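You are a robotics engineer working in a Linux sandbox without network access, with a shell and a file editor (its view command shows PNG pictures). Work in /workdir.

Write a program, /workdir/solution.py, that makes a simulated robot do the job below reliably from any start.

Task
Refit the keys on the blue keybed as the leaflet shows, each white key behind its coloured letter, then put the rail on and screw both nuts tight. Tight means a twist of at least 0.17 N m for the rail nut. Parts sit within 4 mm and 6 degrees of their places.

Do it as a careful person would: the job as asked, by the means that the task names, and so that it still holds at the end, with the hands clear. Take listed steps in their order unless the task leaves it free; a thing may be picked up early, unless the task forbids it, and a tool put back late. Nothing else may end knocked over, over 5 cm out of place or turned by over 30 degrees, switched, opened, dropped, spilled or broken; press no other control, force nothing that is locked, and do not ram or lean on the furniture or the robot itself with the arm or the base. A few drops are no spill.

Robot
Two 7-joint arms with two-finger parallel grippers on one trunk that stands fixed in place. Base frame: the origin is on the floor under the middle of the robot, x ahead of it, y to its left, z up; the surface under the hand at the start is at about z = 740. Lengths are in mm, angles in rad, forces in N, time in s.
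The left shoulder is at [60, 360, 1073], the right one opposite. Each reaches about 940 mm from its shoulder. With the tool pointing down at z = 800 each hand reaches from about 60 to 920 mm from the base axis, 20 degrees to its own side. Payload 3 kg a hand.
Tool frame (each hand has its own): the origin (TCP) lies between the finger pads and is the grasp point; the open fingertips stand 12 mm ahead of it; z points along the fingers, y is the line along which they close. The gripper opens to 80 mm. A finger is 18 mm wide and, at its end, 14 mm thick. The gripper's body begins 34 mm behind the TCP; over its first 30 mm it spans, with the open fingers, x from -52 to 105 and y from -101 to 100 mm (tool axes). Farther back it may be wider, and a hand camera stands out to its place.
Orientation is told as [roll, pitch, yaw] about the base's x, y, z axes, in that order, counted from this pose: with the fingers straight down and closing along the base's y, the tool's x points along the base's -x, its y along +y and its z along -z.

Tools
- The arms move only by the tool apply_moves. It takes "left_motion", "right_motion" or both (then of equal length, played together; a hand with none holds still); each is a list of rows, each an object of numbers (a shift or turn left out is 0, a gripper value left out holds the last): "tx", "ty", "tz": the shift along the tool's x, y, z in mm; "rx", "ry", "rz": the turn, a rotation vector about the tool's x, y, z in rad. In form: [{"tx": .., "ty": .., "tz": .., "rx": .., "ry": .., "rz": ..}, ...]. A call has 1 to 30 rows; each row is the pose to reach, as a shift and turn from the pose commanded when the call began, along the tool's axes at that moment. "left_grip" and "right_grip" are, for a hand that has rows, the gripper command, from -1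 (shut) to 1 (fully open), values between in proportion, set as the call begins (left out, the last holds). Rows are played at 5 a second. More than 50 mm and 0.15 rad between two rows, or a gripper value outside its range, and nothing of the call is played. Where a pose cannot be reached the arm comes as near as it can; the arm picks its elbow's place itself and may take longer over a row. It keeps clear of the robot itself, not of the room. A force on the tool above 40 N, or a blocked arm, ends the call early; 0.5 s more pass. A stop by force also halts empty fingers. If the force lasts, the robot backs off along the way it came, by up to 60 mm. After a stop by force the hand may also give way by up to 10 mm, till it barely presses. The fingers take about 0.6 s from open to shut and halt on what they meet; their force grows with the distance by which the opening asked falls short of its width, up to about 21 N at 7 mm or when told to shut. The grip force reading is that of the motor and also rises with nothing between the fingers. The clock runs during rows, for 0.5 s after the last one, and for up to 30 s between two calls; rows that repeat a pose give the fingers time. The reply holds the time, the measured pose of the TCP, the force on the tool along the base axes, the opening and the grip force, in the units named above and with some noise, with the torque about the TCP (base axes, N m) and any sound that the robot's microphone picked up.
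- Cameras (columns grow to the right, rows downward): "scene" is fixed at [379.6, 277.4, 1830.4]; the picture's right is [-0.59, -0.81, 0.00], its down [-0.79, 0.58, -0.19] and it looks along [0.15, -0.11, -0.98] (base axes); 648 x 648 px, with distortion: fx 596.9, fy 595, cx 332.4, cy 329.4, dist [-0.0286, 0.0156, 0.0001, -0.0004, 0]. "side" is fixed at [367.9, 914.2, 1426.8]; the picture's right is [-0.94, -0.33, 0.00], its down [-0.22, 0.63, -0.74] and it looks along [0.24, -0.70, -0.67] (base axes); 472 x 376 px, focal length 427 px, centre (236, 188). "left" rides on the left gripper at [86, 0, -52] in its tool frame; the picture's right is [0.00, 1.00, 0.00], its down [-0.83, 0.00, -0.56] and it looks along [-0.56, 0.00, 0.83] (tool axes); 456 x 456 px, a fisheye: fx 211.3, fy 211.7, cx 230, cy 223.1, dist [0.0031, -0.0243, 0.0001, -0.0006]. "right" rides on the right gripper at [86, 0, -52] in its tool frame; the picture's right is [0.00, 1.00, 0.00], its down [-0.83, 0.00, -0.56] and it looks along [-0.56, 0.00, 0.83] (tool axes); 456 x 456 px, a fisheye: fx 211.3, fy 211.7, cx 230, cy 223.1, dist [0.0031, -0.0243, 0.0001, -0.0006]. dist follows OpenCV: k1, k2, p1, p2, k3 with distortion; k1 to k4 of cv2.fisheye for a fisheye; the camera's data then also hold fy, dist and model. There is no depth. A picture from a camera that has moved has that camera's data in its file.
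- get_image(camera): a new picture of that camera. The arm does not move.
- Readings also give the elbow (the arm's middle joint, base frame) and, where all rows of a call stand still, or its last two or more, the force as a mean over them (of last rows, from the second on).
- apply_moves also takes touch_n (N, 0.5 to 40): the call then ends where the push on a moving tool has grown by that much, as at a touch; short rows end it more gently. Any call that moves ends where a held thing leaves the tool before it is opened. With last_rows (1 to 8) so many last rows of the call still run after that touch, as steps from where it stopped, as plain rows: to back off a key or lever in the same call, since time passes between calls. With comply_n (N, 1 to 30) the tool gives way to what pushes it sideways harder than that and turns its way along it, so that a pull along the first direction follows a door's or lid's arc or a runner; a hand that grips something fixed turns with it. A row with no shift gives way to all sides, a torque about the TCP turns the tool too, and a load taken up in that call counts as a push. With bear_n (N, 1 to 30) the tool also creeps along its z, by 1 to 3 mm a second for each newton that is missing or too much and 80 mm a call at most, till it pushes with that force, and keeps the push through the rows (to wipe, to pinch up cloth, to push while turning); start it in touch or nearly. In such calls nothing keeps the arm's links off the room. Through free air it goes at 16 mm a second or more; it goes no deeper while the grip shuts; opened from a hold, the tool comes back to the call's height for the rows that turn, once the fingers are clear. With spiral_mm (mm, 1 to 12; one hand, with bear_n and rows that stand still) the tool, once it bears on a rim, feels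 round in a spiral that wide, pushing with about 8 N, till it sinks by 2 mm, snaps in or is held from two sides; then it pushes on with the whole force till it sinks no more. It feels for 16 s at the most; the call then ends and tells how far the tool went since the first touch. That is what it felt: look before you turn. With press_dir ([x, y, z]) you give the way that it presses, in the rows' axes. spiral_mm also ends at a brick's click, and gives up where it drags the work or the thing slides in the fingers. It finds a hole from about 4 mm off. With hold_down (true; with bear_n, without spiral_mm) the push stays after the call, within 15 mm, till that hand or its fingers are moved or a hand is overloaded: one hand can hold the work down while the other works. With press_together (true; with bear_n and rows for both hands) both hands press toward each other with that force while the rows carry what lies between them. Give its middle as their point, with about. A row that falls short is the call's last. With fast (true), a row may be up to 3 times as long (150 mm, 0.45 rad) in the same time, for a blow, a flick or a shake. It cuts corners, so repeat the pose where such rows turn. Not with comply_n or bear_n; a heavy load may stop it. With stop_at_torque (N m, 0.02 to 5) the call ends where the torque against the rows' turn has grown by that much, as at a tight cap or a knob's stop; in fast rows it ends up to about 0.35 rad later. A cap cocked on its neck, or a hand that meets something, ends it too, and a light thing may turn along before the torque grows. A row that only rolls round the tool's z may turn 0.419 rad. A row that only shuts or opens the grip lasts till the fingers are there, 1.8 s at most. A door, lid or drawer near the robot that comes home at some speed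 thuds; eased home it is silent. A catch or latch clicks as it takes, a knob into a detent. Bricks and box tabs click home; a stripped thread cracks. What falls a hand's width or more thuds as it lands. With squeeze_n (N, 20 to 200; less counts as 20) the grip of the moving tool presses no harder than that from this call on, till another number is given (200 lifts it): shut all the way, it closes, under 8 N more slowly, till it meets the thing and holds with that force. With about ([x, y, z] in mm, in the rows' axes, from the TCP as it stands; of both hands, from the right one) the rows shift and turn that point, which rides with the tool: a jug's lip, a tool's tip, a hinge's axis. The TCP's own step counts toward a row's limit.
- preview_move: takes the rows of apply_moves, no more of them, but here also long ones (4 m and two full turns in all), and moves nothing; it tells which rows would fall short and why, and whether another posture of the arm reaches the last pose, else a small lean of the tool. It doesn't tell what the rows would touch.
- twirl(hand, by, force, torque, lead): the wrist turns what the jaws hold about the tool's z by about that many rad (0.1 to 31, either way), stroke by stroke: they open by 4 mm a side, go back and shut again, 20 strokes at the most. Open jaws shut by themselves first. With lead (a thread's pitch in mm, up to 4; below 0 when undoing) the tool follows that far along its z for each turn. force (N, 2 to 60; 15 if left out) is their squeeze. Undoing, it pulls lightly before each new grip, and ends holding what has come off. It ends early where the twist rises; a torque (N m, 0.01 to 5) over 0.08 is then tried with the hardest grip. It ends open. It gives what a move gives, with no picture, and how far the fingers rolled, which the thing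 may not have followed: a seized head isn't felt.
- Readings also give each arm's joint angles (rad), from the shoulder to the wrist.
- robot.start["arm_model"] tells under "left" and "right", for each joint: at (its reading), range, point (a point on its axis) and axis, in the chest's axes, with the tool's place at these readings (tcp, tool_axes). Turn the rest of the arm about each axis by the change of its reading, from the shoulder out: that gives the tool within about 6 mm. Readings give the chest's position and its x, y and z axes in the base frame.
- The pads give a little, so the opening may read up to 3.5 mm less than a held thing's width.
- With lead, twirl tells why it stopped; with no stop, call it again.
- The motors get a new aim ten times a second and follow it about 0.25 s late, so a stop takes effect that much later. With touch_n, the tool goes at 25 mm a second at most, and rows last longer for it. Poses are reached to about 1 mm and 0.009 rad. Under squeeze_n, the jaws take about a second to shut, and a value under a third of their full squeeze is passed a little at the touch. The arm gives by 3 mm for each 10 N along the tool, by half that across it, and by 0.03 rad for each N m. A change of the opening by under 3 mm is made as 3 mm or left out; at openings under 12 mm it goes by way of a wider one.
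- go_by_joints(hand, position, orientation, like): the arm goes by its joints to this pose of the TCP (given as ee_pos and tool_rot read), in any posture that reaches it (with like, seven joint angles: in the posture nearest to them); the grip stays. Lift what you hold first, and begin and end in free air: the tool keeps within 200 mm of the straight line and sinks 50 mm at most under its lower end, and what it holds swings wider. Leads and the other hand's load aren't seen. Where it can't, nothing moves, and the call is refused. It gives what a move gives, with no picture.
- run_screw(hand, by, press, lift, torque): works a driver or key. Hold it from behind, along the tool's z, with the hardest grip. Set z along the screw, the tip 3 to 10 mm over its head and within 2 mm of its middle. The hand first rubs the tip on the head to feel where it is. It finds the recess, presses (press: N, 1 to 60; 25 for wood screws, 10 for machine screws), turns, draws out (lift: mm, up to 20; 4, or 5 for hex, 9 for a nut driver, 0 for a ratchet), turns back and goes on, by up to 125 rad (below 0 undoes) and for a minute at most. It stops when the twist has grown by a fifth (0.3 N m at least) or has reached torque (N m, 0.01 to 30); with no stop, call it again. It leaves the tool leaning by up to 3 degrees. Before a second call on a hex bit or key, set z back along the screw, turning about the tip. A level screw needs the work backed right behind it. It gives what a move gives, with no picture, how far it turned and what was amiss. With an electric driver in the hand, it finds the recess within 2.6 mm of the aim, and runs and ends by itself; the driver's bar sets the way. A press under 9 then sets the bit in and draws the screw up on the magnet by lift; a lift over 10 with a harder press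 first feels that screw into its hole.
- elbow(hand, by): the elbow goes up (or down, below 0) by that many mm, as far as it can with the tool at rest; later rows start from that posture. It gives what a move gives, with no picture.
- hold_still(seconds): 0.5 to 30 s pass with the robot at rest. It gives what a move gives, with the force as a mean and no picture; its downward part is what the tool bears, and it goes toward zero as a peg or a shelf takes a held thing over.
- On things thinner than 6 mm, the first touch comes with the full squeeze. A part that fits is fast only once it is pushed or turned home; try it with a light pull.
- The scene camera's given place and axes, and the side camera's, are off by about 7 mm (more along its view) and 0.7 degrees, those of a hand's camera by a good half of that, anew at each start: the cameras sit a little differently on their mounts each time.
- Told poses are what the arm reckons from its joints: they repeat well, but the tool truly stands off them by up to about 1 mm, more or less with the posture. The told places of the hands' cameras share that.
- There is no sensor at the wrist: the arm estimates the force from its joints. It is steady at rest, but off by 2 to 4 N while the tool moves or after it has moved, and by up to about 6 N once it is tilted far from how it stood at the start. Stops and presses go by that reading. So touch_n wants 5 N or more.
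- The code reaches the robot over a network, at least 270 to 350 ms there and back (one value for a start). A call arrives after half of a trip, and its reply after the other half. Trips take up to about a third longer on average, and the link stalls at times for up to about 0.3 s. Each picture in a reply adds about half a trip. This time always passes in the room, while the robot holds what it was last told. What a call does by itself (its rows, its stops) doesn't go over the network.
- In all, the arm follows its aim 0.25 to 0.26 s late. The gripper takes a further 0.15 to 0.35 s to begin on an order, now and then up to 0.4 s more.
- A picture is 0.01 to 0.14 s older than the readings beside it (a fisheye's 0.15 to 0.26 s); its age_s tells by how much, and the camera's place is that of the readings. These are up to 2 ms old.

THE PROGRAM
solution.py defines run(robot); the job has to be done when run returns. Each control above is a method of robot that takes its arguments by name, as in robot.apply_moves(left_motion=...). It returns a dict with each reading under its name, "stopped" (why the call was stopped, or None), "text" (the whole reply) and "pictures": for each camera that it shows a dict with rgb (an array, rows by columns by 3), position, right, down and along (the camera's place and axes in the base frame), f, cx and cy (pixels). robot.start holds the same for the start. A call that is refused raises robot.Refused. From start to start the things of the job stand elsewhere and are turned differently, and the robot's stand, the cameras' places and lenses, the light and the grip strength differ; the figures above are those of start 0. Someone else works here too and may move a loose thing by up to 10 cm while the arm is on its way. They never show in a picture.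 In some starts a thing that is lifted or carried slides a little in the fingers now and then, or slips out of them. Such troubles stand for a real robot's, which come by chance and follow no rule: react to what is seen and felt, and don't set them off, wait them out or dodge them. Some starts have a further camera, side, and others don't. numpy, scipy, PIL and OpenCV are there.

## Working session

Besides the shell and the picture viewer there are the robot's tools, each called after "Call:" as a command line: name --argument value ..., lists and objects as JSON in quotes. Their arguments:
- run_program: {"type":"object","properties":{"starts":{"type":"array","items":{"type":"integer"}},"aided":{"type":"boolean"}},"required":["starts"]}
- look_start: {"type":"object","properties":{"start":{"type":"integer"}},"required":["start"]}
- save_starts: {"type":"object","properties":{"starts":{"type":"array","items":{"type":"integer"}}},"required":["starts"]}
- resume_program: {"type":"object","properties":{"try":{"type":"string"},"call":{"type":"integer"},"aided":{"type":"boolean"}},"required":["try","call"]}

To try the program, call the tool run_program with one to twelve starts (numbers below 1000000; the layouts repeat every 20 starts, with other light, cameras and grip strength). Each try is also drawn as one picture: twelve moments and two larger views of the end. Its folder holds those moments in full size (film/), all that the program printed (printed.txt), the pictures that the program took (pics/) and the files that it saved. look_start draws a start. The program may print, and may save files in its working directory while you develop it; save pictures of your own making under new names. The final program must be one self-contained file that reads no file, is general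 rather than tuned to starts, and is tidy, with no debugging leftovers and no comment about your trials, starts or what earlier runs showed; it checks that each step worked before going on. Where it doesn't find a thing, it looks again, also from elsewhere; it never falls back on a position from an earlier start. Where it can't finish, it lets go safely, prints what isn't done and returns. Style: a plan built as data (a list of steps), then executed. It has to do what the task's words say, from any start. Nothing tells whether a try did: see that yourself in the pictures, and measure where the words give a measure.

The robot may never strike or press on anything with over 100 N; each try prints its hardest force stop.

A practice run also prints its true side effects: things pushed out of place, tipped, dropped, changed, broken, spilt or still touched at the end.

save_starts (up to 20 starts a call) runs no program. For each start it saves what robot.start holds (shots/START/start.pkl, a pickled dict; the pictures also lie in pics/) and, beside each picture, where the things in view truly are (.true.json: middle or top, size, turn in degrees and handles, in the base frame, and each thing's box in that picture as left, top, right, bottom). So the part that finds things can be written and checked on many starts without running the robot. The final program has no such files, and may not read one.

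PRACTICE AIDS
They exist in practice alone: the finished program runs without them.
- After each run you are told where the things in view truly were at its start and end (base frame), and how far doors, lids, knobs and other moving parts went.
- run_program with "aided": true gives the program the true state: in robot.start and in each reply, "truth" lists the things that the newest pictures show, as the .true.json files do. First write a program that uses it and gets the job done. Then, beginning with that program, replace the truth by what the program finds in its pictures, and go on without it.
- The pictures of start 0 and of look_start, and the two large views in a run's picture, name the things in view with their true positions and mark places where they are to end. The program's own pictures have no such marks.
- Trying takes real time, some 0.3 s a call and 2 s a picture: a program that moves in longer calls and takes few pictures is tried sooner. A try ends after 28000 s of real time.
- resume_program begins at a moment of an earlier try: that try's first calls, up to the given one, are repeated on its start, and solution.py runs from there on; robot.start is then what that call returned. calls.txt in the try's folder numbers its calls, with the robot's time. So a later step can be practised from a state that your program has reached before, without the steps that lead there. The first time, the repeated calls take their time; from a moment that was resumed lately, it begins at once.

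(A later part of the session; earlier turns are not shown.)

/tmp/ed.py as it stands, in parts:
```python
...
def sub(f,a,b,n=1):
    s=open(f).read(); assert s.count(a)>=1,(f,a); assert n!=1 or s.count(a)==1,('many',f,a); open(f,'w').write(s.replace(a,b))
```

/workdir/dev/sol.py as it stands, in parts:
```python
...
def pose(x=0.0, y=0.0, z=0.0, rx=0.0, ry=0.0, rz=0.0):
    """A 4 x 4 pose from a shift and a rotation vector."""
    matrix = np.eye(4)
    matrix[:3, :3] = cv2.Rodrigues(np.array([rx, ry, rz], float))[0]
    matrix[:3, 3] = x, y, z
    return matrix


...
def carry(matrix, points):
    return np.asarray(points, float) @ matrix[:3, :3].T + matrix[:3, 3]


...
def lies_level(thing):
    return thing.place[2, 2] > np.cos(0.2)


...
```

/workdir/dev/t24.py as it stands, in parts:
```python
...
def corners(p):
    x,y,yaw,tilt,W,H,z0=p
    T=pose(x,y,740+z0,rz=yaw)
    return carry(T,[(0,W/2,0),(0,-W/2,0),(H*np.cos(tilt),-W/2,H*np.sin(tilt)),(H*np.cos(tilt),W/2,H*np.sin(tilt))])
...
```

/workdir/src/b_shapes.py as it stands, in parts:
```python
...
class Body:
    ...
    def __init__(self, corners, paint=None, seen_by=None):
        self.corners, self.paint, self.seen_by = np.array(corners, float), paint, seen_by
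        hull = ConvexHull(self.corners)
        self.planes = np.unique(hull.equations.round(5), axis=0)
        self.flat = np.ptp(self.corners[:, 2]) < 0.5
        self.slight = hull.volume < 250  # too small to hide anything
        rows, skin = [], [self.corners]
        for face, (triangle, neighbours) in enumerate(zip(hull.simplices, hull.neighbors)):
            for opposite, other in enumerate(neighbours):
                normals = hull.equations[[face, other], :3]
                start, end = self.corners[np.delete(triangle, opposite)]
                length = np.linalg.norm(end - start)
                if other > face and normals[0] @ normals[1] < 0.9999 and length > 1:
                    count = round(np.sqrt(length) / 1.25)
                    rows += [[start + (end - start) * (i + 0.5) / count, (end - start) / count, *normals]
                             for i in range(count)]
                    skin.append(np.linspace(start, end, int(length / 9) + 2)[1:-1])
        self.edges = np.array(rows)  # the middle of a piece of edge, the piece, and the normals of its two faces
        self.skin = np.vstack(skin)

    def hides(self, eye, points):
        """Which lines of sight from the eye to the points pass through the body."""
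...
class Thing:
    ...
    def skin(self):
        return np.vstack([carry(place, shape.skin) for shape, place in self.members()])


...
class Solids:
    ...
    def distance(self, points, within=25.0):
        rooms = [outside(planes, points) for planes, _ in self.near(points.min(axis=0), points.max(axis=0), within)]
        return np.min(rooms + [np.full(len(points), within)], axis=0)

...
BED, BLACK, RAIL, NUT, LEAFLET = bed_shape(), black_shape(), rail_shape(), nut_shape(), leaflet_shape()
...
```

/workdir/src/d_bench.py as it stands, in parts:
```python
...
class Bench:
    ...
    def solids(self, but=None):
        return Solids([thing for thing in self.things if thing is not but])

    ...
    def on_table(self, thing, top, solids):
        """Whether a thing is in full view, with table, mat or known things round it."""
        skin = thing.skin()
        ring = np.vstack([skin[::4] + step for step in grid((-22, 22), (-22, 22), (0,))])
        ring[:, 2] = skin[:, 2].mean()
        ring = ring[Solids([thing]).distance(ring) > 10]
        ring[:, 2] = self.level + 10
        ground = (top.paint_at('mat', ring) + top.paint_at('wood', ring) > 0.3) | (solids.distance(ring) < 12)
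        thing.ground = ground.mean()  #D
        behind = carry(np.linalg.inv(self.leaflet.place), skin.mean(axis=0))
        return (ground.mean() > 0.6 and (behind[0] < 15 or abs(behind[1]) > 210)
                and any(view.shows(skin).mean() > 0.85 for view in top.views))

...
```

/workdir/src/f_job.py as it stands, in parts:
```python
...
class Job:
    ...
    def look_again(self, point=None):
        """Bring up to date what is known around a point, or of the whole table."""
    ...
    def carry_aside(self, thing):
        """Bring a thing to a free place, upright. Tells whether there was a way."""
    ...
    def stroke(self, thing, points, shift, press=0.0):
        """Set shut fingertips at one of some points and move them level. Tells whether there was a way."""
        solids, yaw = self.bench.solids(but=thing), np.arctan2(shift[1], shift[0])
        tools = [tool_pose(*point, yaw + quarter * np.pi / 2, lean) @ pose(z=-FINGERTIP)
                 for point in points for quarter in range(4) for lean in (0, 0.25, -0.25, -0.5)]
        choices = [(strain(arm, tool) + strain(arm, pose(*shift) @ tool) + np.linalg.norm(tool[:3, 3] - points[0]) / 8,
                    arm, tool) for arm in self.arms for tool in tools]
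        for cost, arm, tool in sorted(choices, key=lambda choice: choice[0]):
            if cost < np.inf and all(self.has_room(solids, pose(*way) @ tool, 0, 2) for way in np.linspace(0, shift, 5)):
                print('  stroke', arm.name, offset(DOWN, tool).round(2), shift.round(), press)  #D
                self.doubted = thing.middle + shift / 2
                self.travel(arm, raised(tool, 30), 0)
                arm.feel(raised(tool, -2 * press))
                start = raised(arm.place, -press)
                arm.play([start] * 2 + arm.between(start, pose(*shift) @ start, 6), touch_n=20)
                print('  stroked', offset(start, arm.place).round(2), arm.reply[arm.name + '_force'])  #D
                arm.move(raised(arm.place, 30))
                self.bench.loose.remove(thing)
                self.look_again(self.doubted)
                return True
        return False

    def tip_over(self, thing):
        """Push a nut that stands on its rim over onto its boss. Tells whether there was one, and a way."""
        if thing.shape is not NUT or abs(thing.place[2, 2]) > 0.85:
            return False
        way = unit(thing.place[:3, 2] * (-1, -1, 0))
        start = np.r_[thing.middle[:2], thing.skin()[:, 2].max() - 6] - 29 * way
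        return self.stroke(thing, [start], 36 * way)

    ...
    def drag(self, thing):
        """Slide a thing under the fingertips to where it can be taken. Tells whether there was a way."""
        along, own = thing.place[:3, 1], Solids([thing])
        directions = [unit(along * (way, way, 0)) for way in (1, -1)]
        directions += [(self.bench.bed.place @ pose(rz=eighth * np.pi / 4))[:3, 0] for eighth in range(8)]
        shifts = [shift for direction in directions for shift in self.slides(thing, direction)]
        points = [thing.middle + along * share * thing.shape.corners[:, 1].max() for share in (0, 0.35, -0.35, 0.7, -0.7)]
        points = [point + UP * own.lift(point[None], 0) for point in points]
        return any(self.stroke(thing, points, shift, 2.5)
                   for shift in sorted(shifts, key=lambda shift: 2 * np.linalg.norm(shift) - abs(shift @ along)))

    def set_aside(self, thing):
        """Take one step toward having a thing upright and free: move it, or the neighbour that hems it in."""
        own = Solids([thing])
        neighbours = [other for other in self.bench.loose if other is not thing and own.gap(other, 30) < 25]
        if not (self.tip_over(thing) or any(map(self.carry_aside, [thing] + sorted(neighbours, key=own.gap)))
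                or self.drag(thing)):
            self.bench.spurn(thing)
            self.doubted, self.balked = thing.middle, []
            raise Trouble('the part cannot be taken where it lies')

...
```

View /workdir/v/a.png

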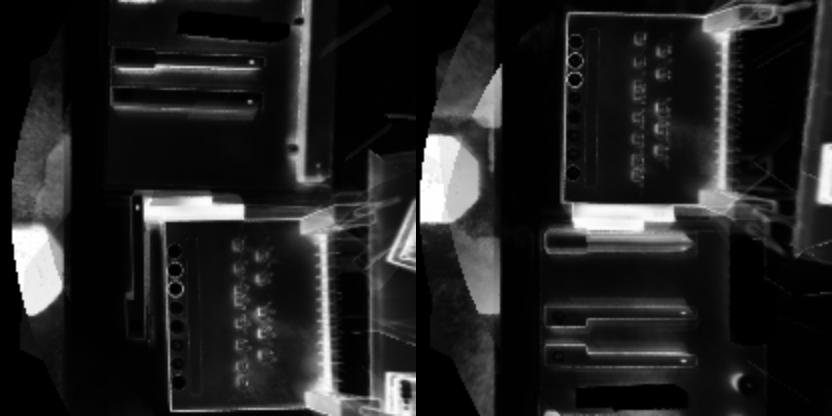

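```bash
cd /workdir; python3 - <<'E'
import sys; sys.path.insert(0,'/tmp')
from ed import sub
B,D,F='src/b_shapes.py','src/d_bench.py','src/f_job.py'
sub(B,"""        self.skin = np.vstack(skin)
""","""        self.skin = np.vstack(skin)
        self.core = self.skin - np.clip(self.skin - self.corners.mean(axis=0), -4.5, 4.5)
""")
sub(D,"""        skin = thing.skin()
        core = (skin + np.median(skin, axis=0) * [0, 0, 1]) / [1, 1, 2]
        inside = self.solids().distance(core) < 0.5
        return np.mean(inside | (core[:, 2] < self.level)) > share
""","""        core = carry(thing.place, np.vstack([body.core for body in thing.shape.solid]))
        return np.mean((self.solids().distance(core) < 0) | (core[:, 2] < self.level - 1)) > share
""")
sub(F,"""                self.bench.loose.remove(thing)
                self.look_again(self.doubted)
""","""                thing.place = pose(*shift) @ thing.place
                self.look_again(self.doubted)
""")
sub(F,"""        directions += [(self.bench.bed.place @ pose(rz=eighth * np.pi / 4))[:3, 0] for eighth in range(8)]
""","""        directions += [(self.bench.bed.place @ pose(rz=eighth * np.pi / 4))[:3, 0] for eighth in range(8)]
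        if lies_level(thing) and thing.shape is not NUT:  # dragged sideways, it would fall over
            directions = [direction for direction in directions if abs(direction @ along) > 0.9]
""")
sub(F,"""        if not (self.tip_over(thing) or any(map(self.carry_aside, [thing] + sorted(neighbours, key=own.gap)))
                or self.drag(thing)):
""","""        if not (self.tip_over(thing) or self.carry_aside(thing) or self.drag(thing)
                or any(map(self.carry_aside, sorted(neighbours, key=own.gap)))):
""")
E
python3 build.py lib; cd dev; for s in 129 132 138; do echo == $s; sh lg.sh 022_start$s "SCENE lean" 200 | grep -vE "elbow|between|pick |STOP" | cut -c1-135 | head -36; python3 ev.py 022_start$s | grep nut; done
```

```text
1847 lines
== 129
SCENE lean
 grip 23.4 38.0
 tilt 0.988021699932773
 look again [663.243 -153.927 763.163]
 found True nut [654. -148. 749.] roll 0 pitch 0 23 0.93 1.0
made lean: [] 0
RIGHTED: nut
SCENE rim
 grip 22.1 37.9
scene trouble: min() iterable argument is empty
 look again [585.243 203.535 740.279]
SCENE flip
 grip 23.1 37.8
 meet [-0. -0. -0. 0. 0. -0.] 0.0
 grip 21.9 38.1
 look again [654.656 -148.214 754.55 ]
 SHORT left [-2.5 1.67 3.11 0 -0. 0. ] [398. 558. 1023.] [0.031, -0.489, -0.552, 2.627, -0.312, 0.96, -0.283]
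 found True nut [655. -150. 765.] roll -3.12 pitch 0 20 0.91 1.0
made flip: [([655.0, -150.0, 758.0], np.float64(3.11))] 0
 aside to [495.932 61.191 740.038] 1.57 quarters (np.int64(2), 0.0) left [0. 0. -15.5 -0. -0. -3.14]
 grip 22.9 38.5
 meet [-2.29 0.954 1.235 0 0 -0.012] 0.69
 grip 22.9 38.2
 untangled right [-0.236, -0.717, 0.047, 2.726, 0.037, 1.133, -0.215]
RIGHTED: nut
   34 lean ('rail nut', (653.0, -148.0, 756.0), 151.0, 0)
   43 flip ('rail nut', (521.0, 1.0, 971.0), -23.0, 90)
   44 flip ('rail nut', (654.0, -150.0, 756.0), -111.0, 180)
== 132
SCENE lean
 grip 22.1 22.3
 tilt 0.9860070995514633
 look again [679.158 -367.885 763.366]
 found True nut [678. -379. 749.] roll 0 pitch 0 22 0.93 1.0
made lean: [([525.0, -152.0, 756.0], np.float64(1.34))] 0
RIGHTED: nut
SCENE rim
 grip 23.5 22.4
 tilt 0.978007166063345
 look again [674.286 -372.07 762.973]
 found True nut [668. -359. 749.] roll 0 pitch 0 22 0.94 1.0
made rim: [([525.0, -152.0, 756.0], np.float64(1.34))] 0
RIGHTED: nut
SCENE flip
 grip 22.9 21.7
 meet [-0. 0. 0. -0. 0. 0.] 0.0
 grip 21.8 21.7
 SHORT left [-70.36 -68.07 50.92 -0.43 -0.1 -0.3 ] [627. -258. 921.] [0.798, 1.26, -0.178, 0.506, 0.606, 1.269, 0.3]
 SHORT left [-73.99 -20.58 155.14 -0.42 -0.1 -0.29] [627. -258. 920.] [0.791, 1.3, -0.187, 0.435, 0.607, 1.293, 0.326]
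 SHORT left [-74.75 -20.35 153.78 -0.42 -0.1 -0.29] [626. -259. 919.] [0.801, 1.265, -0.188, 0.499, 0.613, 1.269, 0.309]
scene trouble: the left arm cannot reach its aim
clear the hands: the part slipped out of the fingers
   48 lean ('rail nut', (679.0, -380.0, 756.0), -68.0, 0)
   53 rim ('rail nut', (669.0, -361.0, 756.0), 180.0, 0)
   58 flip ('rail nut', (520.0, -2.0, 968.0), -22.0, 89)
== 138
SCENE lean
 grip 23.4 31.4
 tilt 0.9890004424300711
 look again [665.59 -222.998 763.321]
 found True nut [659. -217. 748.] roll 0 pitch 0 25 0.97 1.0
made lean: [] 1
RIGHTED: nut
SCENE rim
 grip 23.6 30.9
 tilt 0.9810017862662108
 look again [650.766 -213.79 762.431]
 found True nut [640. -208. 748.] roll 0 pitch 0 24 0.95 1.0
made rim: [] 1
RIGHTED: nut
SCENE flip
 grip 23.4 31.1
 meet [0. -0. 0. 0. -0. -0.] 0.0
 grip 23.0 31.1
 SHORT left [-2.81 -0.98 71.22 0 0 -0.01] [637. -206. 891.] [0.897, 1.316, -0.48, 0.454, 0.483, 1.415, 0.677]
 SHORT left [-1.59 -2.48 36.22 0 0. -0.01] [638. -205. 820.] [0.845, 1.384, -0.258, 0.475, 0.269, 1.288, 0.709]
 SHORT left [-2.91 -3.2 26.92 -0. 0. 0. ] [636. -204. 811.] [0.84, 1.415, -0.25, 0.44, 0.258, 1.293, 0.724]
scene trouble: the left arm cannot reach its aim
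 untangled left [-0.23, -0.717, 0.042, 2.726, 0.03, 1.129, -0.215]
 SHORT left [-1.5 -6.21 21.44 0 -0. 0. ] [638. -201. 806.] [0.681, 1.433, 0.354, 0.435, -0.358, 1.295, 0.829]
 SHORT left [-2.2 -5.64 18.53 0 -0. 0. ] [637. -202. 803.] [0.679, 1.433, 0.354, 0.442, -0.358, 1.288, 0.831]
 SHORT left [-3.23 -5.97 14.83 0 -0. 0. ] [636. -202. 799.] [0.663, 1.395, 0.353, 0.525, -0.358, 1.248, 0.843]
 SHORT left [-3.45 -4.86 17.4 0. 0. 0. ] [636. -203. 802.] [0.684, 1.436, 0.351, 0.435, -0.363, 1.292, 0.834]
 SHORT left [-3.36 -5.44 15.01 -0. 0. 0. ] [636. -202. 799.] [0.686, 1.447, 0.353, 0.424, -0.365, 1.292, 0.833]
 SHORT left [-3.44 -5.25 13.02 -0. 0. 0. ] [636. -202. 797.] [0.672, 1.412, 0.351, 0.497, -0.365, 1.257, 0.843]
clear the hands: the left arm cannot reach its aim
   45 lean ('rail nut', (660.0, -216.0, 756.0), 133.0, 0)
   50 rim ('rail nut', (641.0, -208.0, 756.0), 9.0, 0)
   55 flip ('rail nut', (520.0, 0.0, 970.0), 44.0, 91)
```

```bash
cd /workdir; wc -l src/*.py; cat src/e_arm.py
```

```text
   49 src/a_head.py
  255 src/b_shapes.py
  305 src/c_vision.py
  240 src/d_bench.py
  305 src/e_arm.py
  640 src/f_job.py
 1794 total
# ---------------------------------------------------------------- moving

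DOWN = np.diag([-1.0, 1.0, -1.0, 1.0])  # the tool's pose at zero roll, pitch and yaw
UP = np.array([0.0, 0.0, 1.0])
FINGERTIP = 12.0


class Trouble(Exception):
    """Something did not go as planned; the step has to look again and start over."""


def first(choices, complaint):
    for choice in choices:
        return choice
    raise Trouble(complaint)


def tool_pose(x, y, z, yaw=0.0, lean=0.0, roll=0.0):
    """Fingers down, then leaned so that they point away from the hand camera, rolled sideways and turned."""
    return pose(x, y, z, rz=yaw) @ pose(rx=roll) @ pose(ry=-lean) @ DOWN


def raised(place, by):
    return pose(z=by) @ place


def at_height(place, z):
    return raised(place, z - place[2, 3])


def wrapped(angle):
    return (angle + np.pi) % (2 * np.pi) - np.pi


class Arm:
    UPPER_ARM, FOREARM, FOREARM_BEND, WRIST_OFFSET, HAND_LENGTH = 326.5, 392.5, 0.21, 88.0, 207.0

    def __init__(self, robot, name):
        self.robot, self.name, self.side = robot, name, 1 if name == 'left' else -1
        self.camera, self.parked, self.tangled = Camera(), False, False
        self.held = self.hold = self.refuge = None  # the thing in the fingers, its hold, and where to leave it
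        model = robot.start['arm_model'][name]
        self.shoulder = np.add(robot.start['chest position'], model['point'][1])
        self.sense = -np.sign(np.dot(model['axis'][6], model['tool_axes'][2]))
        self.wrist_middle, self.wrist_range = self.sense * np.mean(model['range'][6]), np.ptp(model['range'][6]) / 2
        self.read(robot.start)

    def read(self, reply):
        self.reply, self.opening = reply, reply[self.name + '_width']
        self.place = np.eye(4)
        self.place[:3, :3] = Rotation.from_euler('xyz', reply[self.name + '_tool_rot']).as_matrix()
        self.place = pose(*reply[self.name + '_ee_pos']) @ self.place @ DOWN
        if reply['stopped']: print('  STOP', self.name, self.place[:3, 3], reply['stopped'], reply[self.name + '_force'])  #D
        if self.held:
            self.held.place = self.place @ np.linalg.inv(self.hold.tool)
            if self.opening < self.hold.width - 7:
                raise Trouble('the part slipped out of the fingers')

    def posture(self, place):
        """With the elbow up: the reach left at a tool pose, and the last joint's angle from its middle."""
        axis, forearm = place[:3, 2], place[:3, 3] - self.shoulder
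        for _ in range(2):
            wrist = place[:3, 3] - self.HAND_LENGTH * axis - self.shoulder
            wrist -= self.WRIST_OFFSET * unit(forearm - (forearm @ axis) * axis)
            span = np.linalg.norm(wrist)
            cosine = (self.FOREARM ** 2 + span ** 2 - self.UPPER_ARM ** 2) / (2 * self.FOREARM * span)
            dip = np.arccos(min(cosine, 1)) + self.FOREARM_BEND - np.arcsin(wrist[2] / span)
            forearm = unit(wrist * (1, 1, 0)) * np.cos(dip) - UP * np.sin(dip)
        turn = np.arctan2(-forearm @ place[:3, 1], -forearm @ place[:3, 0])
        return self.UPPER_ARM + self.FOREARM - span, wrapped(turn - self.wrist_middle)

    def spare(self, place):
        """The reach to spare at a tool pose; below zero where the arm cannot take it."""
        reach, turn = self.posture(place)
        return min(reach, 100 * (self.wrist_range - abs(turn)))

    def inward(self, place):
        """The level direction from a pose toward the shoulder."""
        return unit((self.shoulder - place[:3, 3]) * (1, 1, 0))

    def angles(self, place):
        """A tool pose as its position, its tilt and its yaw, which is counted on through the wrist's range."""
        turn = Rotation.from_matrix((place @ DOWN)[:3, :3])
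        yaw = 2 * np.arctan2(*turn.as_quat()[2:])
        dx, dy = place[:2, 3] - self.shoulder[:2]
        about = np.arctan2(dy, dx) + self.wrist_middle + self.posture(place)[1]
        return np.r_[place[:3, 3], (turn * Rotation.from_rotvec(-yaw * UP)).as_rotvec(), about + wrapped(yaw - about)]

    def between(self, start, end, pace):
        ends = self.angles(start), self.angles(end)
        span = ends[1] - ends[0]
        count = 1 + int(max(np.linalg.norm(span[:3]) / pace, np.linalg.norm(span[3:]) / 0.13))
        return [pose(*row[:6]) @ pose(rz=row[6]) @ DOWN for row in np.linspace(*ends, count + 1)[1:]]

    def rows(self, way):
        return [dict(zip(('tx', 'ty', 'tz', 'rx', 'ry', 'rz'), offset(self.place, place).tolist())) for place in way]

    def play(self, way, opening=None, **options):
        options[self.name + '_motion'] = self.rows(way)
        if opening is not None:
            options[self.name + '_grip'] = float(np.clip(opening / 40 - 1, -1, 1))
        self.parked = False
        self.read(self.robot.apply_moves(**options))
        return not self.reply['stopped']

    def move(self, *targets, pace=45, opening=None):
        """Go through free air by way of the targets."""
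        targets, short = list(targets), 0
        while short < 3:
            legs = [self.between(a, b, pace) for a, b in zip([self.place] + targets, targets)]
            way = sum(legs, [])
            if not self.play(way[:20] + way[-1:] * (len(way) <= 20), opening):
                raise Trouble(f'the {self.name} arm was stopped: {self.reply["stopped"]}')
            if np.linalg.norm(offset(self.place, way[:20][-1]) * [1, 1, 1, 100, 100, 100]) > 4:
                print('  SHORT', self.name, offset(self.place, way[:20][-1]).round(2), self.place[:3, 3].round(), self.reply[self.name + '_joint angles'])  #D
                short += 1
                if short == 2:
                    self.raise_elbow()
            elif len(way) <= 20:
                return
            targets = targets[min(np.searchsorted(np.cumsum([len(leg) for leg in legs]), 21), len(targets) - 1):]
        self.tangled = True
        raise Trouble(f'the {self.name} arm cannot reach its aim')

    def unwind(self):
        """Roll the hand about its own axis till the wrist is well away from its stops."""
        turn = self.sense * self.reply[self.name + '_joint angles'][6] - self.wrist_middle
        if abs(turn) > 1.5:
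            self.play([self.place @ pose(rz=angle) for angle in np.linspace(0, turn - np.sign(turn), 16)[1:]])

    def is_wound_up(self):
        """Whether the joints that roll the arm's links have wandered toward their stops."""
        return np.abs(self.reply[self.name + '_joint angles'][:5:2]).max() > 1.8

    def untangle(self):
        """Draw the hand up and back, and bring the joints into the posture that they began in."""
        point, self.tangled = (380, 420 * self.side, TABLE + 330), False
        high = at_height(self.place, max(self.place[2, 3], TABLE + 200))
        for place in (high, pose(*point - high[:3, 3]) @ high):
            self.play([pose(*shift) @ self.place for shift in np.linspace(0, place[:3, 3] - self.place[:3, 3], 30)])
        self.read(self.robot.go_by_joints(hand=self.name, position=list(point), orientation=[0, 0, 0],
                                          like=self.robot.start[self.name + '_joint angles']))
        print('  untangled', self.name, self.reply[self.name + '_joint angles'])  #D

    def raise_elbow(self):
        self.read(self.robot.elbow(hand=self.name, by=200))
        print('  elbow', self.reply[self.name + '_joint angles'], self.reply['text'][:60] if self.reply['stopped'] else '')  #D

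    def elbow_drift(self):
        """How far the elbow has wandered out of the upright plane through shoulder and wrist."""
        wrist = self.place[:3, 3] - self.HAND_LENGTH * self.place[:3, 2]
        return abs(unit(np.cross(wrist - self.shoulder, UP)) @ (self.reply[self.name + '_elbow'] - self.shoulder))

    def settle(self, target):
        """Take out what is left of the way to a pose."""
        for _ in range(3):
            self.play(self.between(self.place, target, 20) + [target])
            if np.linalg.norm(offset(self.place, target) * [1, 1, 0.5, 20, 40, 80]) < 0.35:
                break

    def feel(self, target, opening=None, force=6):
        """Go slowly toward a pose and stop at a touch. Tells how much of the way is left."""
        left = np.inf
        while True:
            self.play(self.between(self.place, target, 10)[-30:], opening, touch_n=force)
            before, left = left, np.linalg.norm(target[:3, 3] - self.place[:3, 3])
            if left < 1.5 or left > before - 1.5:  # the force reading is unsteady: only a second stop there is a touch
                return left

    def search_hole(self):
        """With the held part resting on a stud's end, feel round till it slips over."""
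        self.play([self.place] * 2, bear_n=7, spiral_mm=3.5, press_dir=(-self.place[2, :3]).tolist())

    def grip(self, opening):
        self.play([self.place], opening)

    def close_on(self, thing, hold):
        """Shut the fingers on a thing. If they do not stop at its width, they open again."""
        opening = self.opening
        self.grip(0)
        print('  grip', self.opening, self.reply[self.name + '_finger_force'])  #D
        if not -4 < self.opening - hold.width < 2:
            print('  width', self.opening, hold.width)  #D
            self.grip(opening)
            raise Trouble('the fingers did not close on the part')
        self.held, self.hold = thing, hold._replace(tool=np.linalg.inv(thing.place) @ self.place)

    def let_go(self, play=5):
        thing, self.held = self.held, None
        self.grip(self.hold.width + play)
        return thing

    def load(self, opening=None):
        """The hand with what it holds, as one thing."""
        hand = Thing(hand_shape(round(max(self.opening, opening or 0))), self.place)
        hand.riders = [(self.held.shape, np.linalg.inv(self.hold.tool))] if self.held else []
        return hand

    def look(self):
        picture = self.robot.get_image(camera=self.name)['pictures'][self.name]
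        return View(picture, self.camera, self.place, self.opening)


# ---------------------------------------------------------------- ways to hold a part

Hold = namedtuple('Hold', 'cost tool width')  # tool: the tool's pose in the part's frame
Grasp = namedtuple('Grasp', 'cost arm start hold')  # start: the part's pose as the fingers take it
# Along a part: the best place to take it, and the first and last from which it can be fitted.
HOLD_SPANS = {'white': (10, -26, 46), 'black': (33, -18, 48), 'rail': (0, -75, 75), 'nut': (0, 0, 0)}
HOLD_DEPTHS = {'white': 8.5, 'black': 8.5, 'rail': 9.5, 'nut': 10.5}
SPARE = 12.0


def roll_of(thing):
    """How a thing lies: by how many quarter turns it is rolled about its long axis, and by what angle more."""
    if thing.shape is NUT:
        return 2 * (thing.place[2, 2] < -0.3), 0.0
    roll = np.arctan2(-thing.place[2, 0], thing.place[2, 2])
    quarters = round(roll / (np.pi / 2))
    return quarters % 4, roll - quarters * np.pi / 2


def lies_level(thing):
    return thing.place[2, 2] > np.cos(0.2)


def levelled(thing):
    """A thing's pose without the slight tilt that closing fingers take out anyway."""
    quarters, rest = roll_of(thing)
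    middle = pose(z=thing.shape.middle[2])
    if thing.shape is NUT and abs(thing.place[2, 2]) > 0.985:
        return pose(*(thing.place @ middle)[:3, 3], ry=quarters * np.pi / 2) @ np.linalg.inv(middle)
    return thing.place @ middle @ pose(ry=-np.clip(rest, -0.25, 0.25)) @ np.linalg.inv(middle)


@functools.lru_cache
def holds(shape, quarters=0, anywhere=False):
    """The holds on a part that lies rolled by so many quarter turns: those fit for seating it, or all."""
    best, front, back = HOLD_SPANS[shape.kind]
    leans, rolls = (0, 0.12, 0.24, -0.12, -0.24, -0.4), (0,)
    if anywhere:
        leans, rolls = (0, 0.15, 0.3, 0.5, -0.15, -0.3, -0.55) + (-0.8, -1.1) * (shape is NUT), (0, -0.14, 0.14)
        front, back = np.array([-1, 1]) * (shape is not NUT) * (shape.corners[:, 1].max() - 7)
    turn, found = pose(ry=quarters * np.pi / 2), []
    for y in np.linspace(front, back, 1 + int(back - front) // 11):
        pinched = [body for body in shape.solid if body.corners[:, 1].min() < y + 10 > y - 10 < body.corners[:, 1].max()]
        if len(pinched) > 1 and shape is not NUT and anywhere:
            continue
        body = carry(turn, pinched[0].corners)
        middle, width = (body[:, 0].min() + body[:, 0].max()) / 2, np.ptp(body[:, 0])
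        top = body[:, 2].max() if anywhere else min(body[:, 2].max(), KEY_HEIGHT)  # a black key's tapered cap would roll
        tips = max(top - HOLD_DEPTHS[shape.kind], carry(turn, shape.corners)[:, 2].min() + 2.5)
        for lean, flip, roll in itertools.product(leans, (0, 1)[:1 + (shape.sweep > np.pi)], rolls):
            z = tips + FINGERTIP * np.cos(lean) + 7 * abs(np.sin(lean))
            tool = np.linalg.inv(turn) @ tool_pose(middle, y, z, np.pi * (0.5 + flip), lean, roll)
            found.append(Hold(abs(y - best) / 10 + 5 * abs(lean) + 15 * flip * (not anywhere) + 100 * abs(roll), tool, width))
    return sorted(found, key=lambda hold: hold.cost)


def strain(arm, tool):
    """What it costs an arm to take a tool pose."""
    reach, turn = arm.posture(tool)
    spare = min(reach, 100 * (arm.wrist_range - abs(turn)))
    return np.inf if spare < SPARE else max(0, 40 - spare) / 4 + abs(turn) + 10 * np.arccos(min(-tool[2, 2], 1))


def easiest(arm, hold, places):
    """Of several poses of a held part, the one that strains the arm least, after that strain."""
    return min(((strain(arm, place @ hold.tool), place) for place in places), key=lambda choice: choice[0])


def release_height(shape, hold):
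    """How far over its seat a part is let go. A key slides the last way, as the fingers stay over its neighbours."""
    tips = carry(hold.tool, grid((-9, 9), (0,), (FINGERTIP,)))[:, 2].min()
    return 0.0 if shape in (RAIL, NUT) else KEY_HEIGHT + 3 - tips


def seating_holds(shape, bench):
    """The holds for the next part of a shape that leave room to open the fingers over its seat."""
    solids, seat = Solids([bench.bed]), bench.seats(shape)[0]
    rooms = [solids.gap(Thing(finger_shape(round(hold.width + 10)), raised(seat, release_height(shape, hold)) @ hold.tool), 1.5)
             for hold in holds(shape)]
    return [hold for hold, room in zip(holds(shape), rooms) if room > max(rooms) - 0.3]


def grasps(arms, thing, choices=None, goals=None):
    """The ways to take a thing, the easiest first: by any hold, or by those choices that bring it to a goal."""
    found, starts = [], twins(thing.shape, levelled(thing))
    for arm, hold in itertools.product(arms, choices or holds(thing.shape, roll_of(thing)[0], True)):
        cost = hold.cost + 2 * arm.parked + (easiest(arm, hold, goals)[0] if goals else 0)
        if cost < np.inf:
            found += [Grasp(cost + strain(arm, start @ hold.tool), arm, start, hold) for start in starts]
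    return sorted((grasp for grasp in found if grasp.cost < np.inf), key=lambda grasp: grasp.cost)


def meetings(tools, middle):
    """Poses in mid-air for a part that both hands hold, the left one from the left."""
    across = unit(tools[1][:3, 2] - tools[0][:3, 2])
    down = tools[0][:3, 2] + tools[1][:3, 2] + 0.01 * tools[0][:3, 1]
    up = -unit(down - (down @ across) * across)
    frame = np.eye(4)
    frame[:3, :3] = np.cross(across, up), across, up
    frame = frame @ pose(*-(tools[0][:3, 3] + tools[1][:3, 3]) / 2)
    return [pose(*middle, rz=yaw) @ pose(ry=pitch) @ frame
            for yaw, pitch in grid((0, -0.4, 0.4), np.arange(12) * np.pi / 6)]
```

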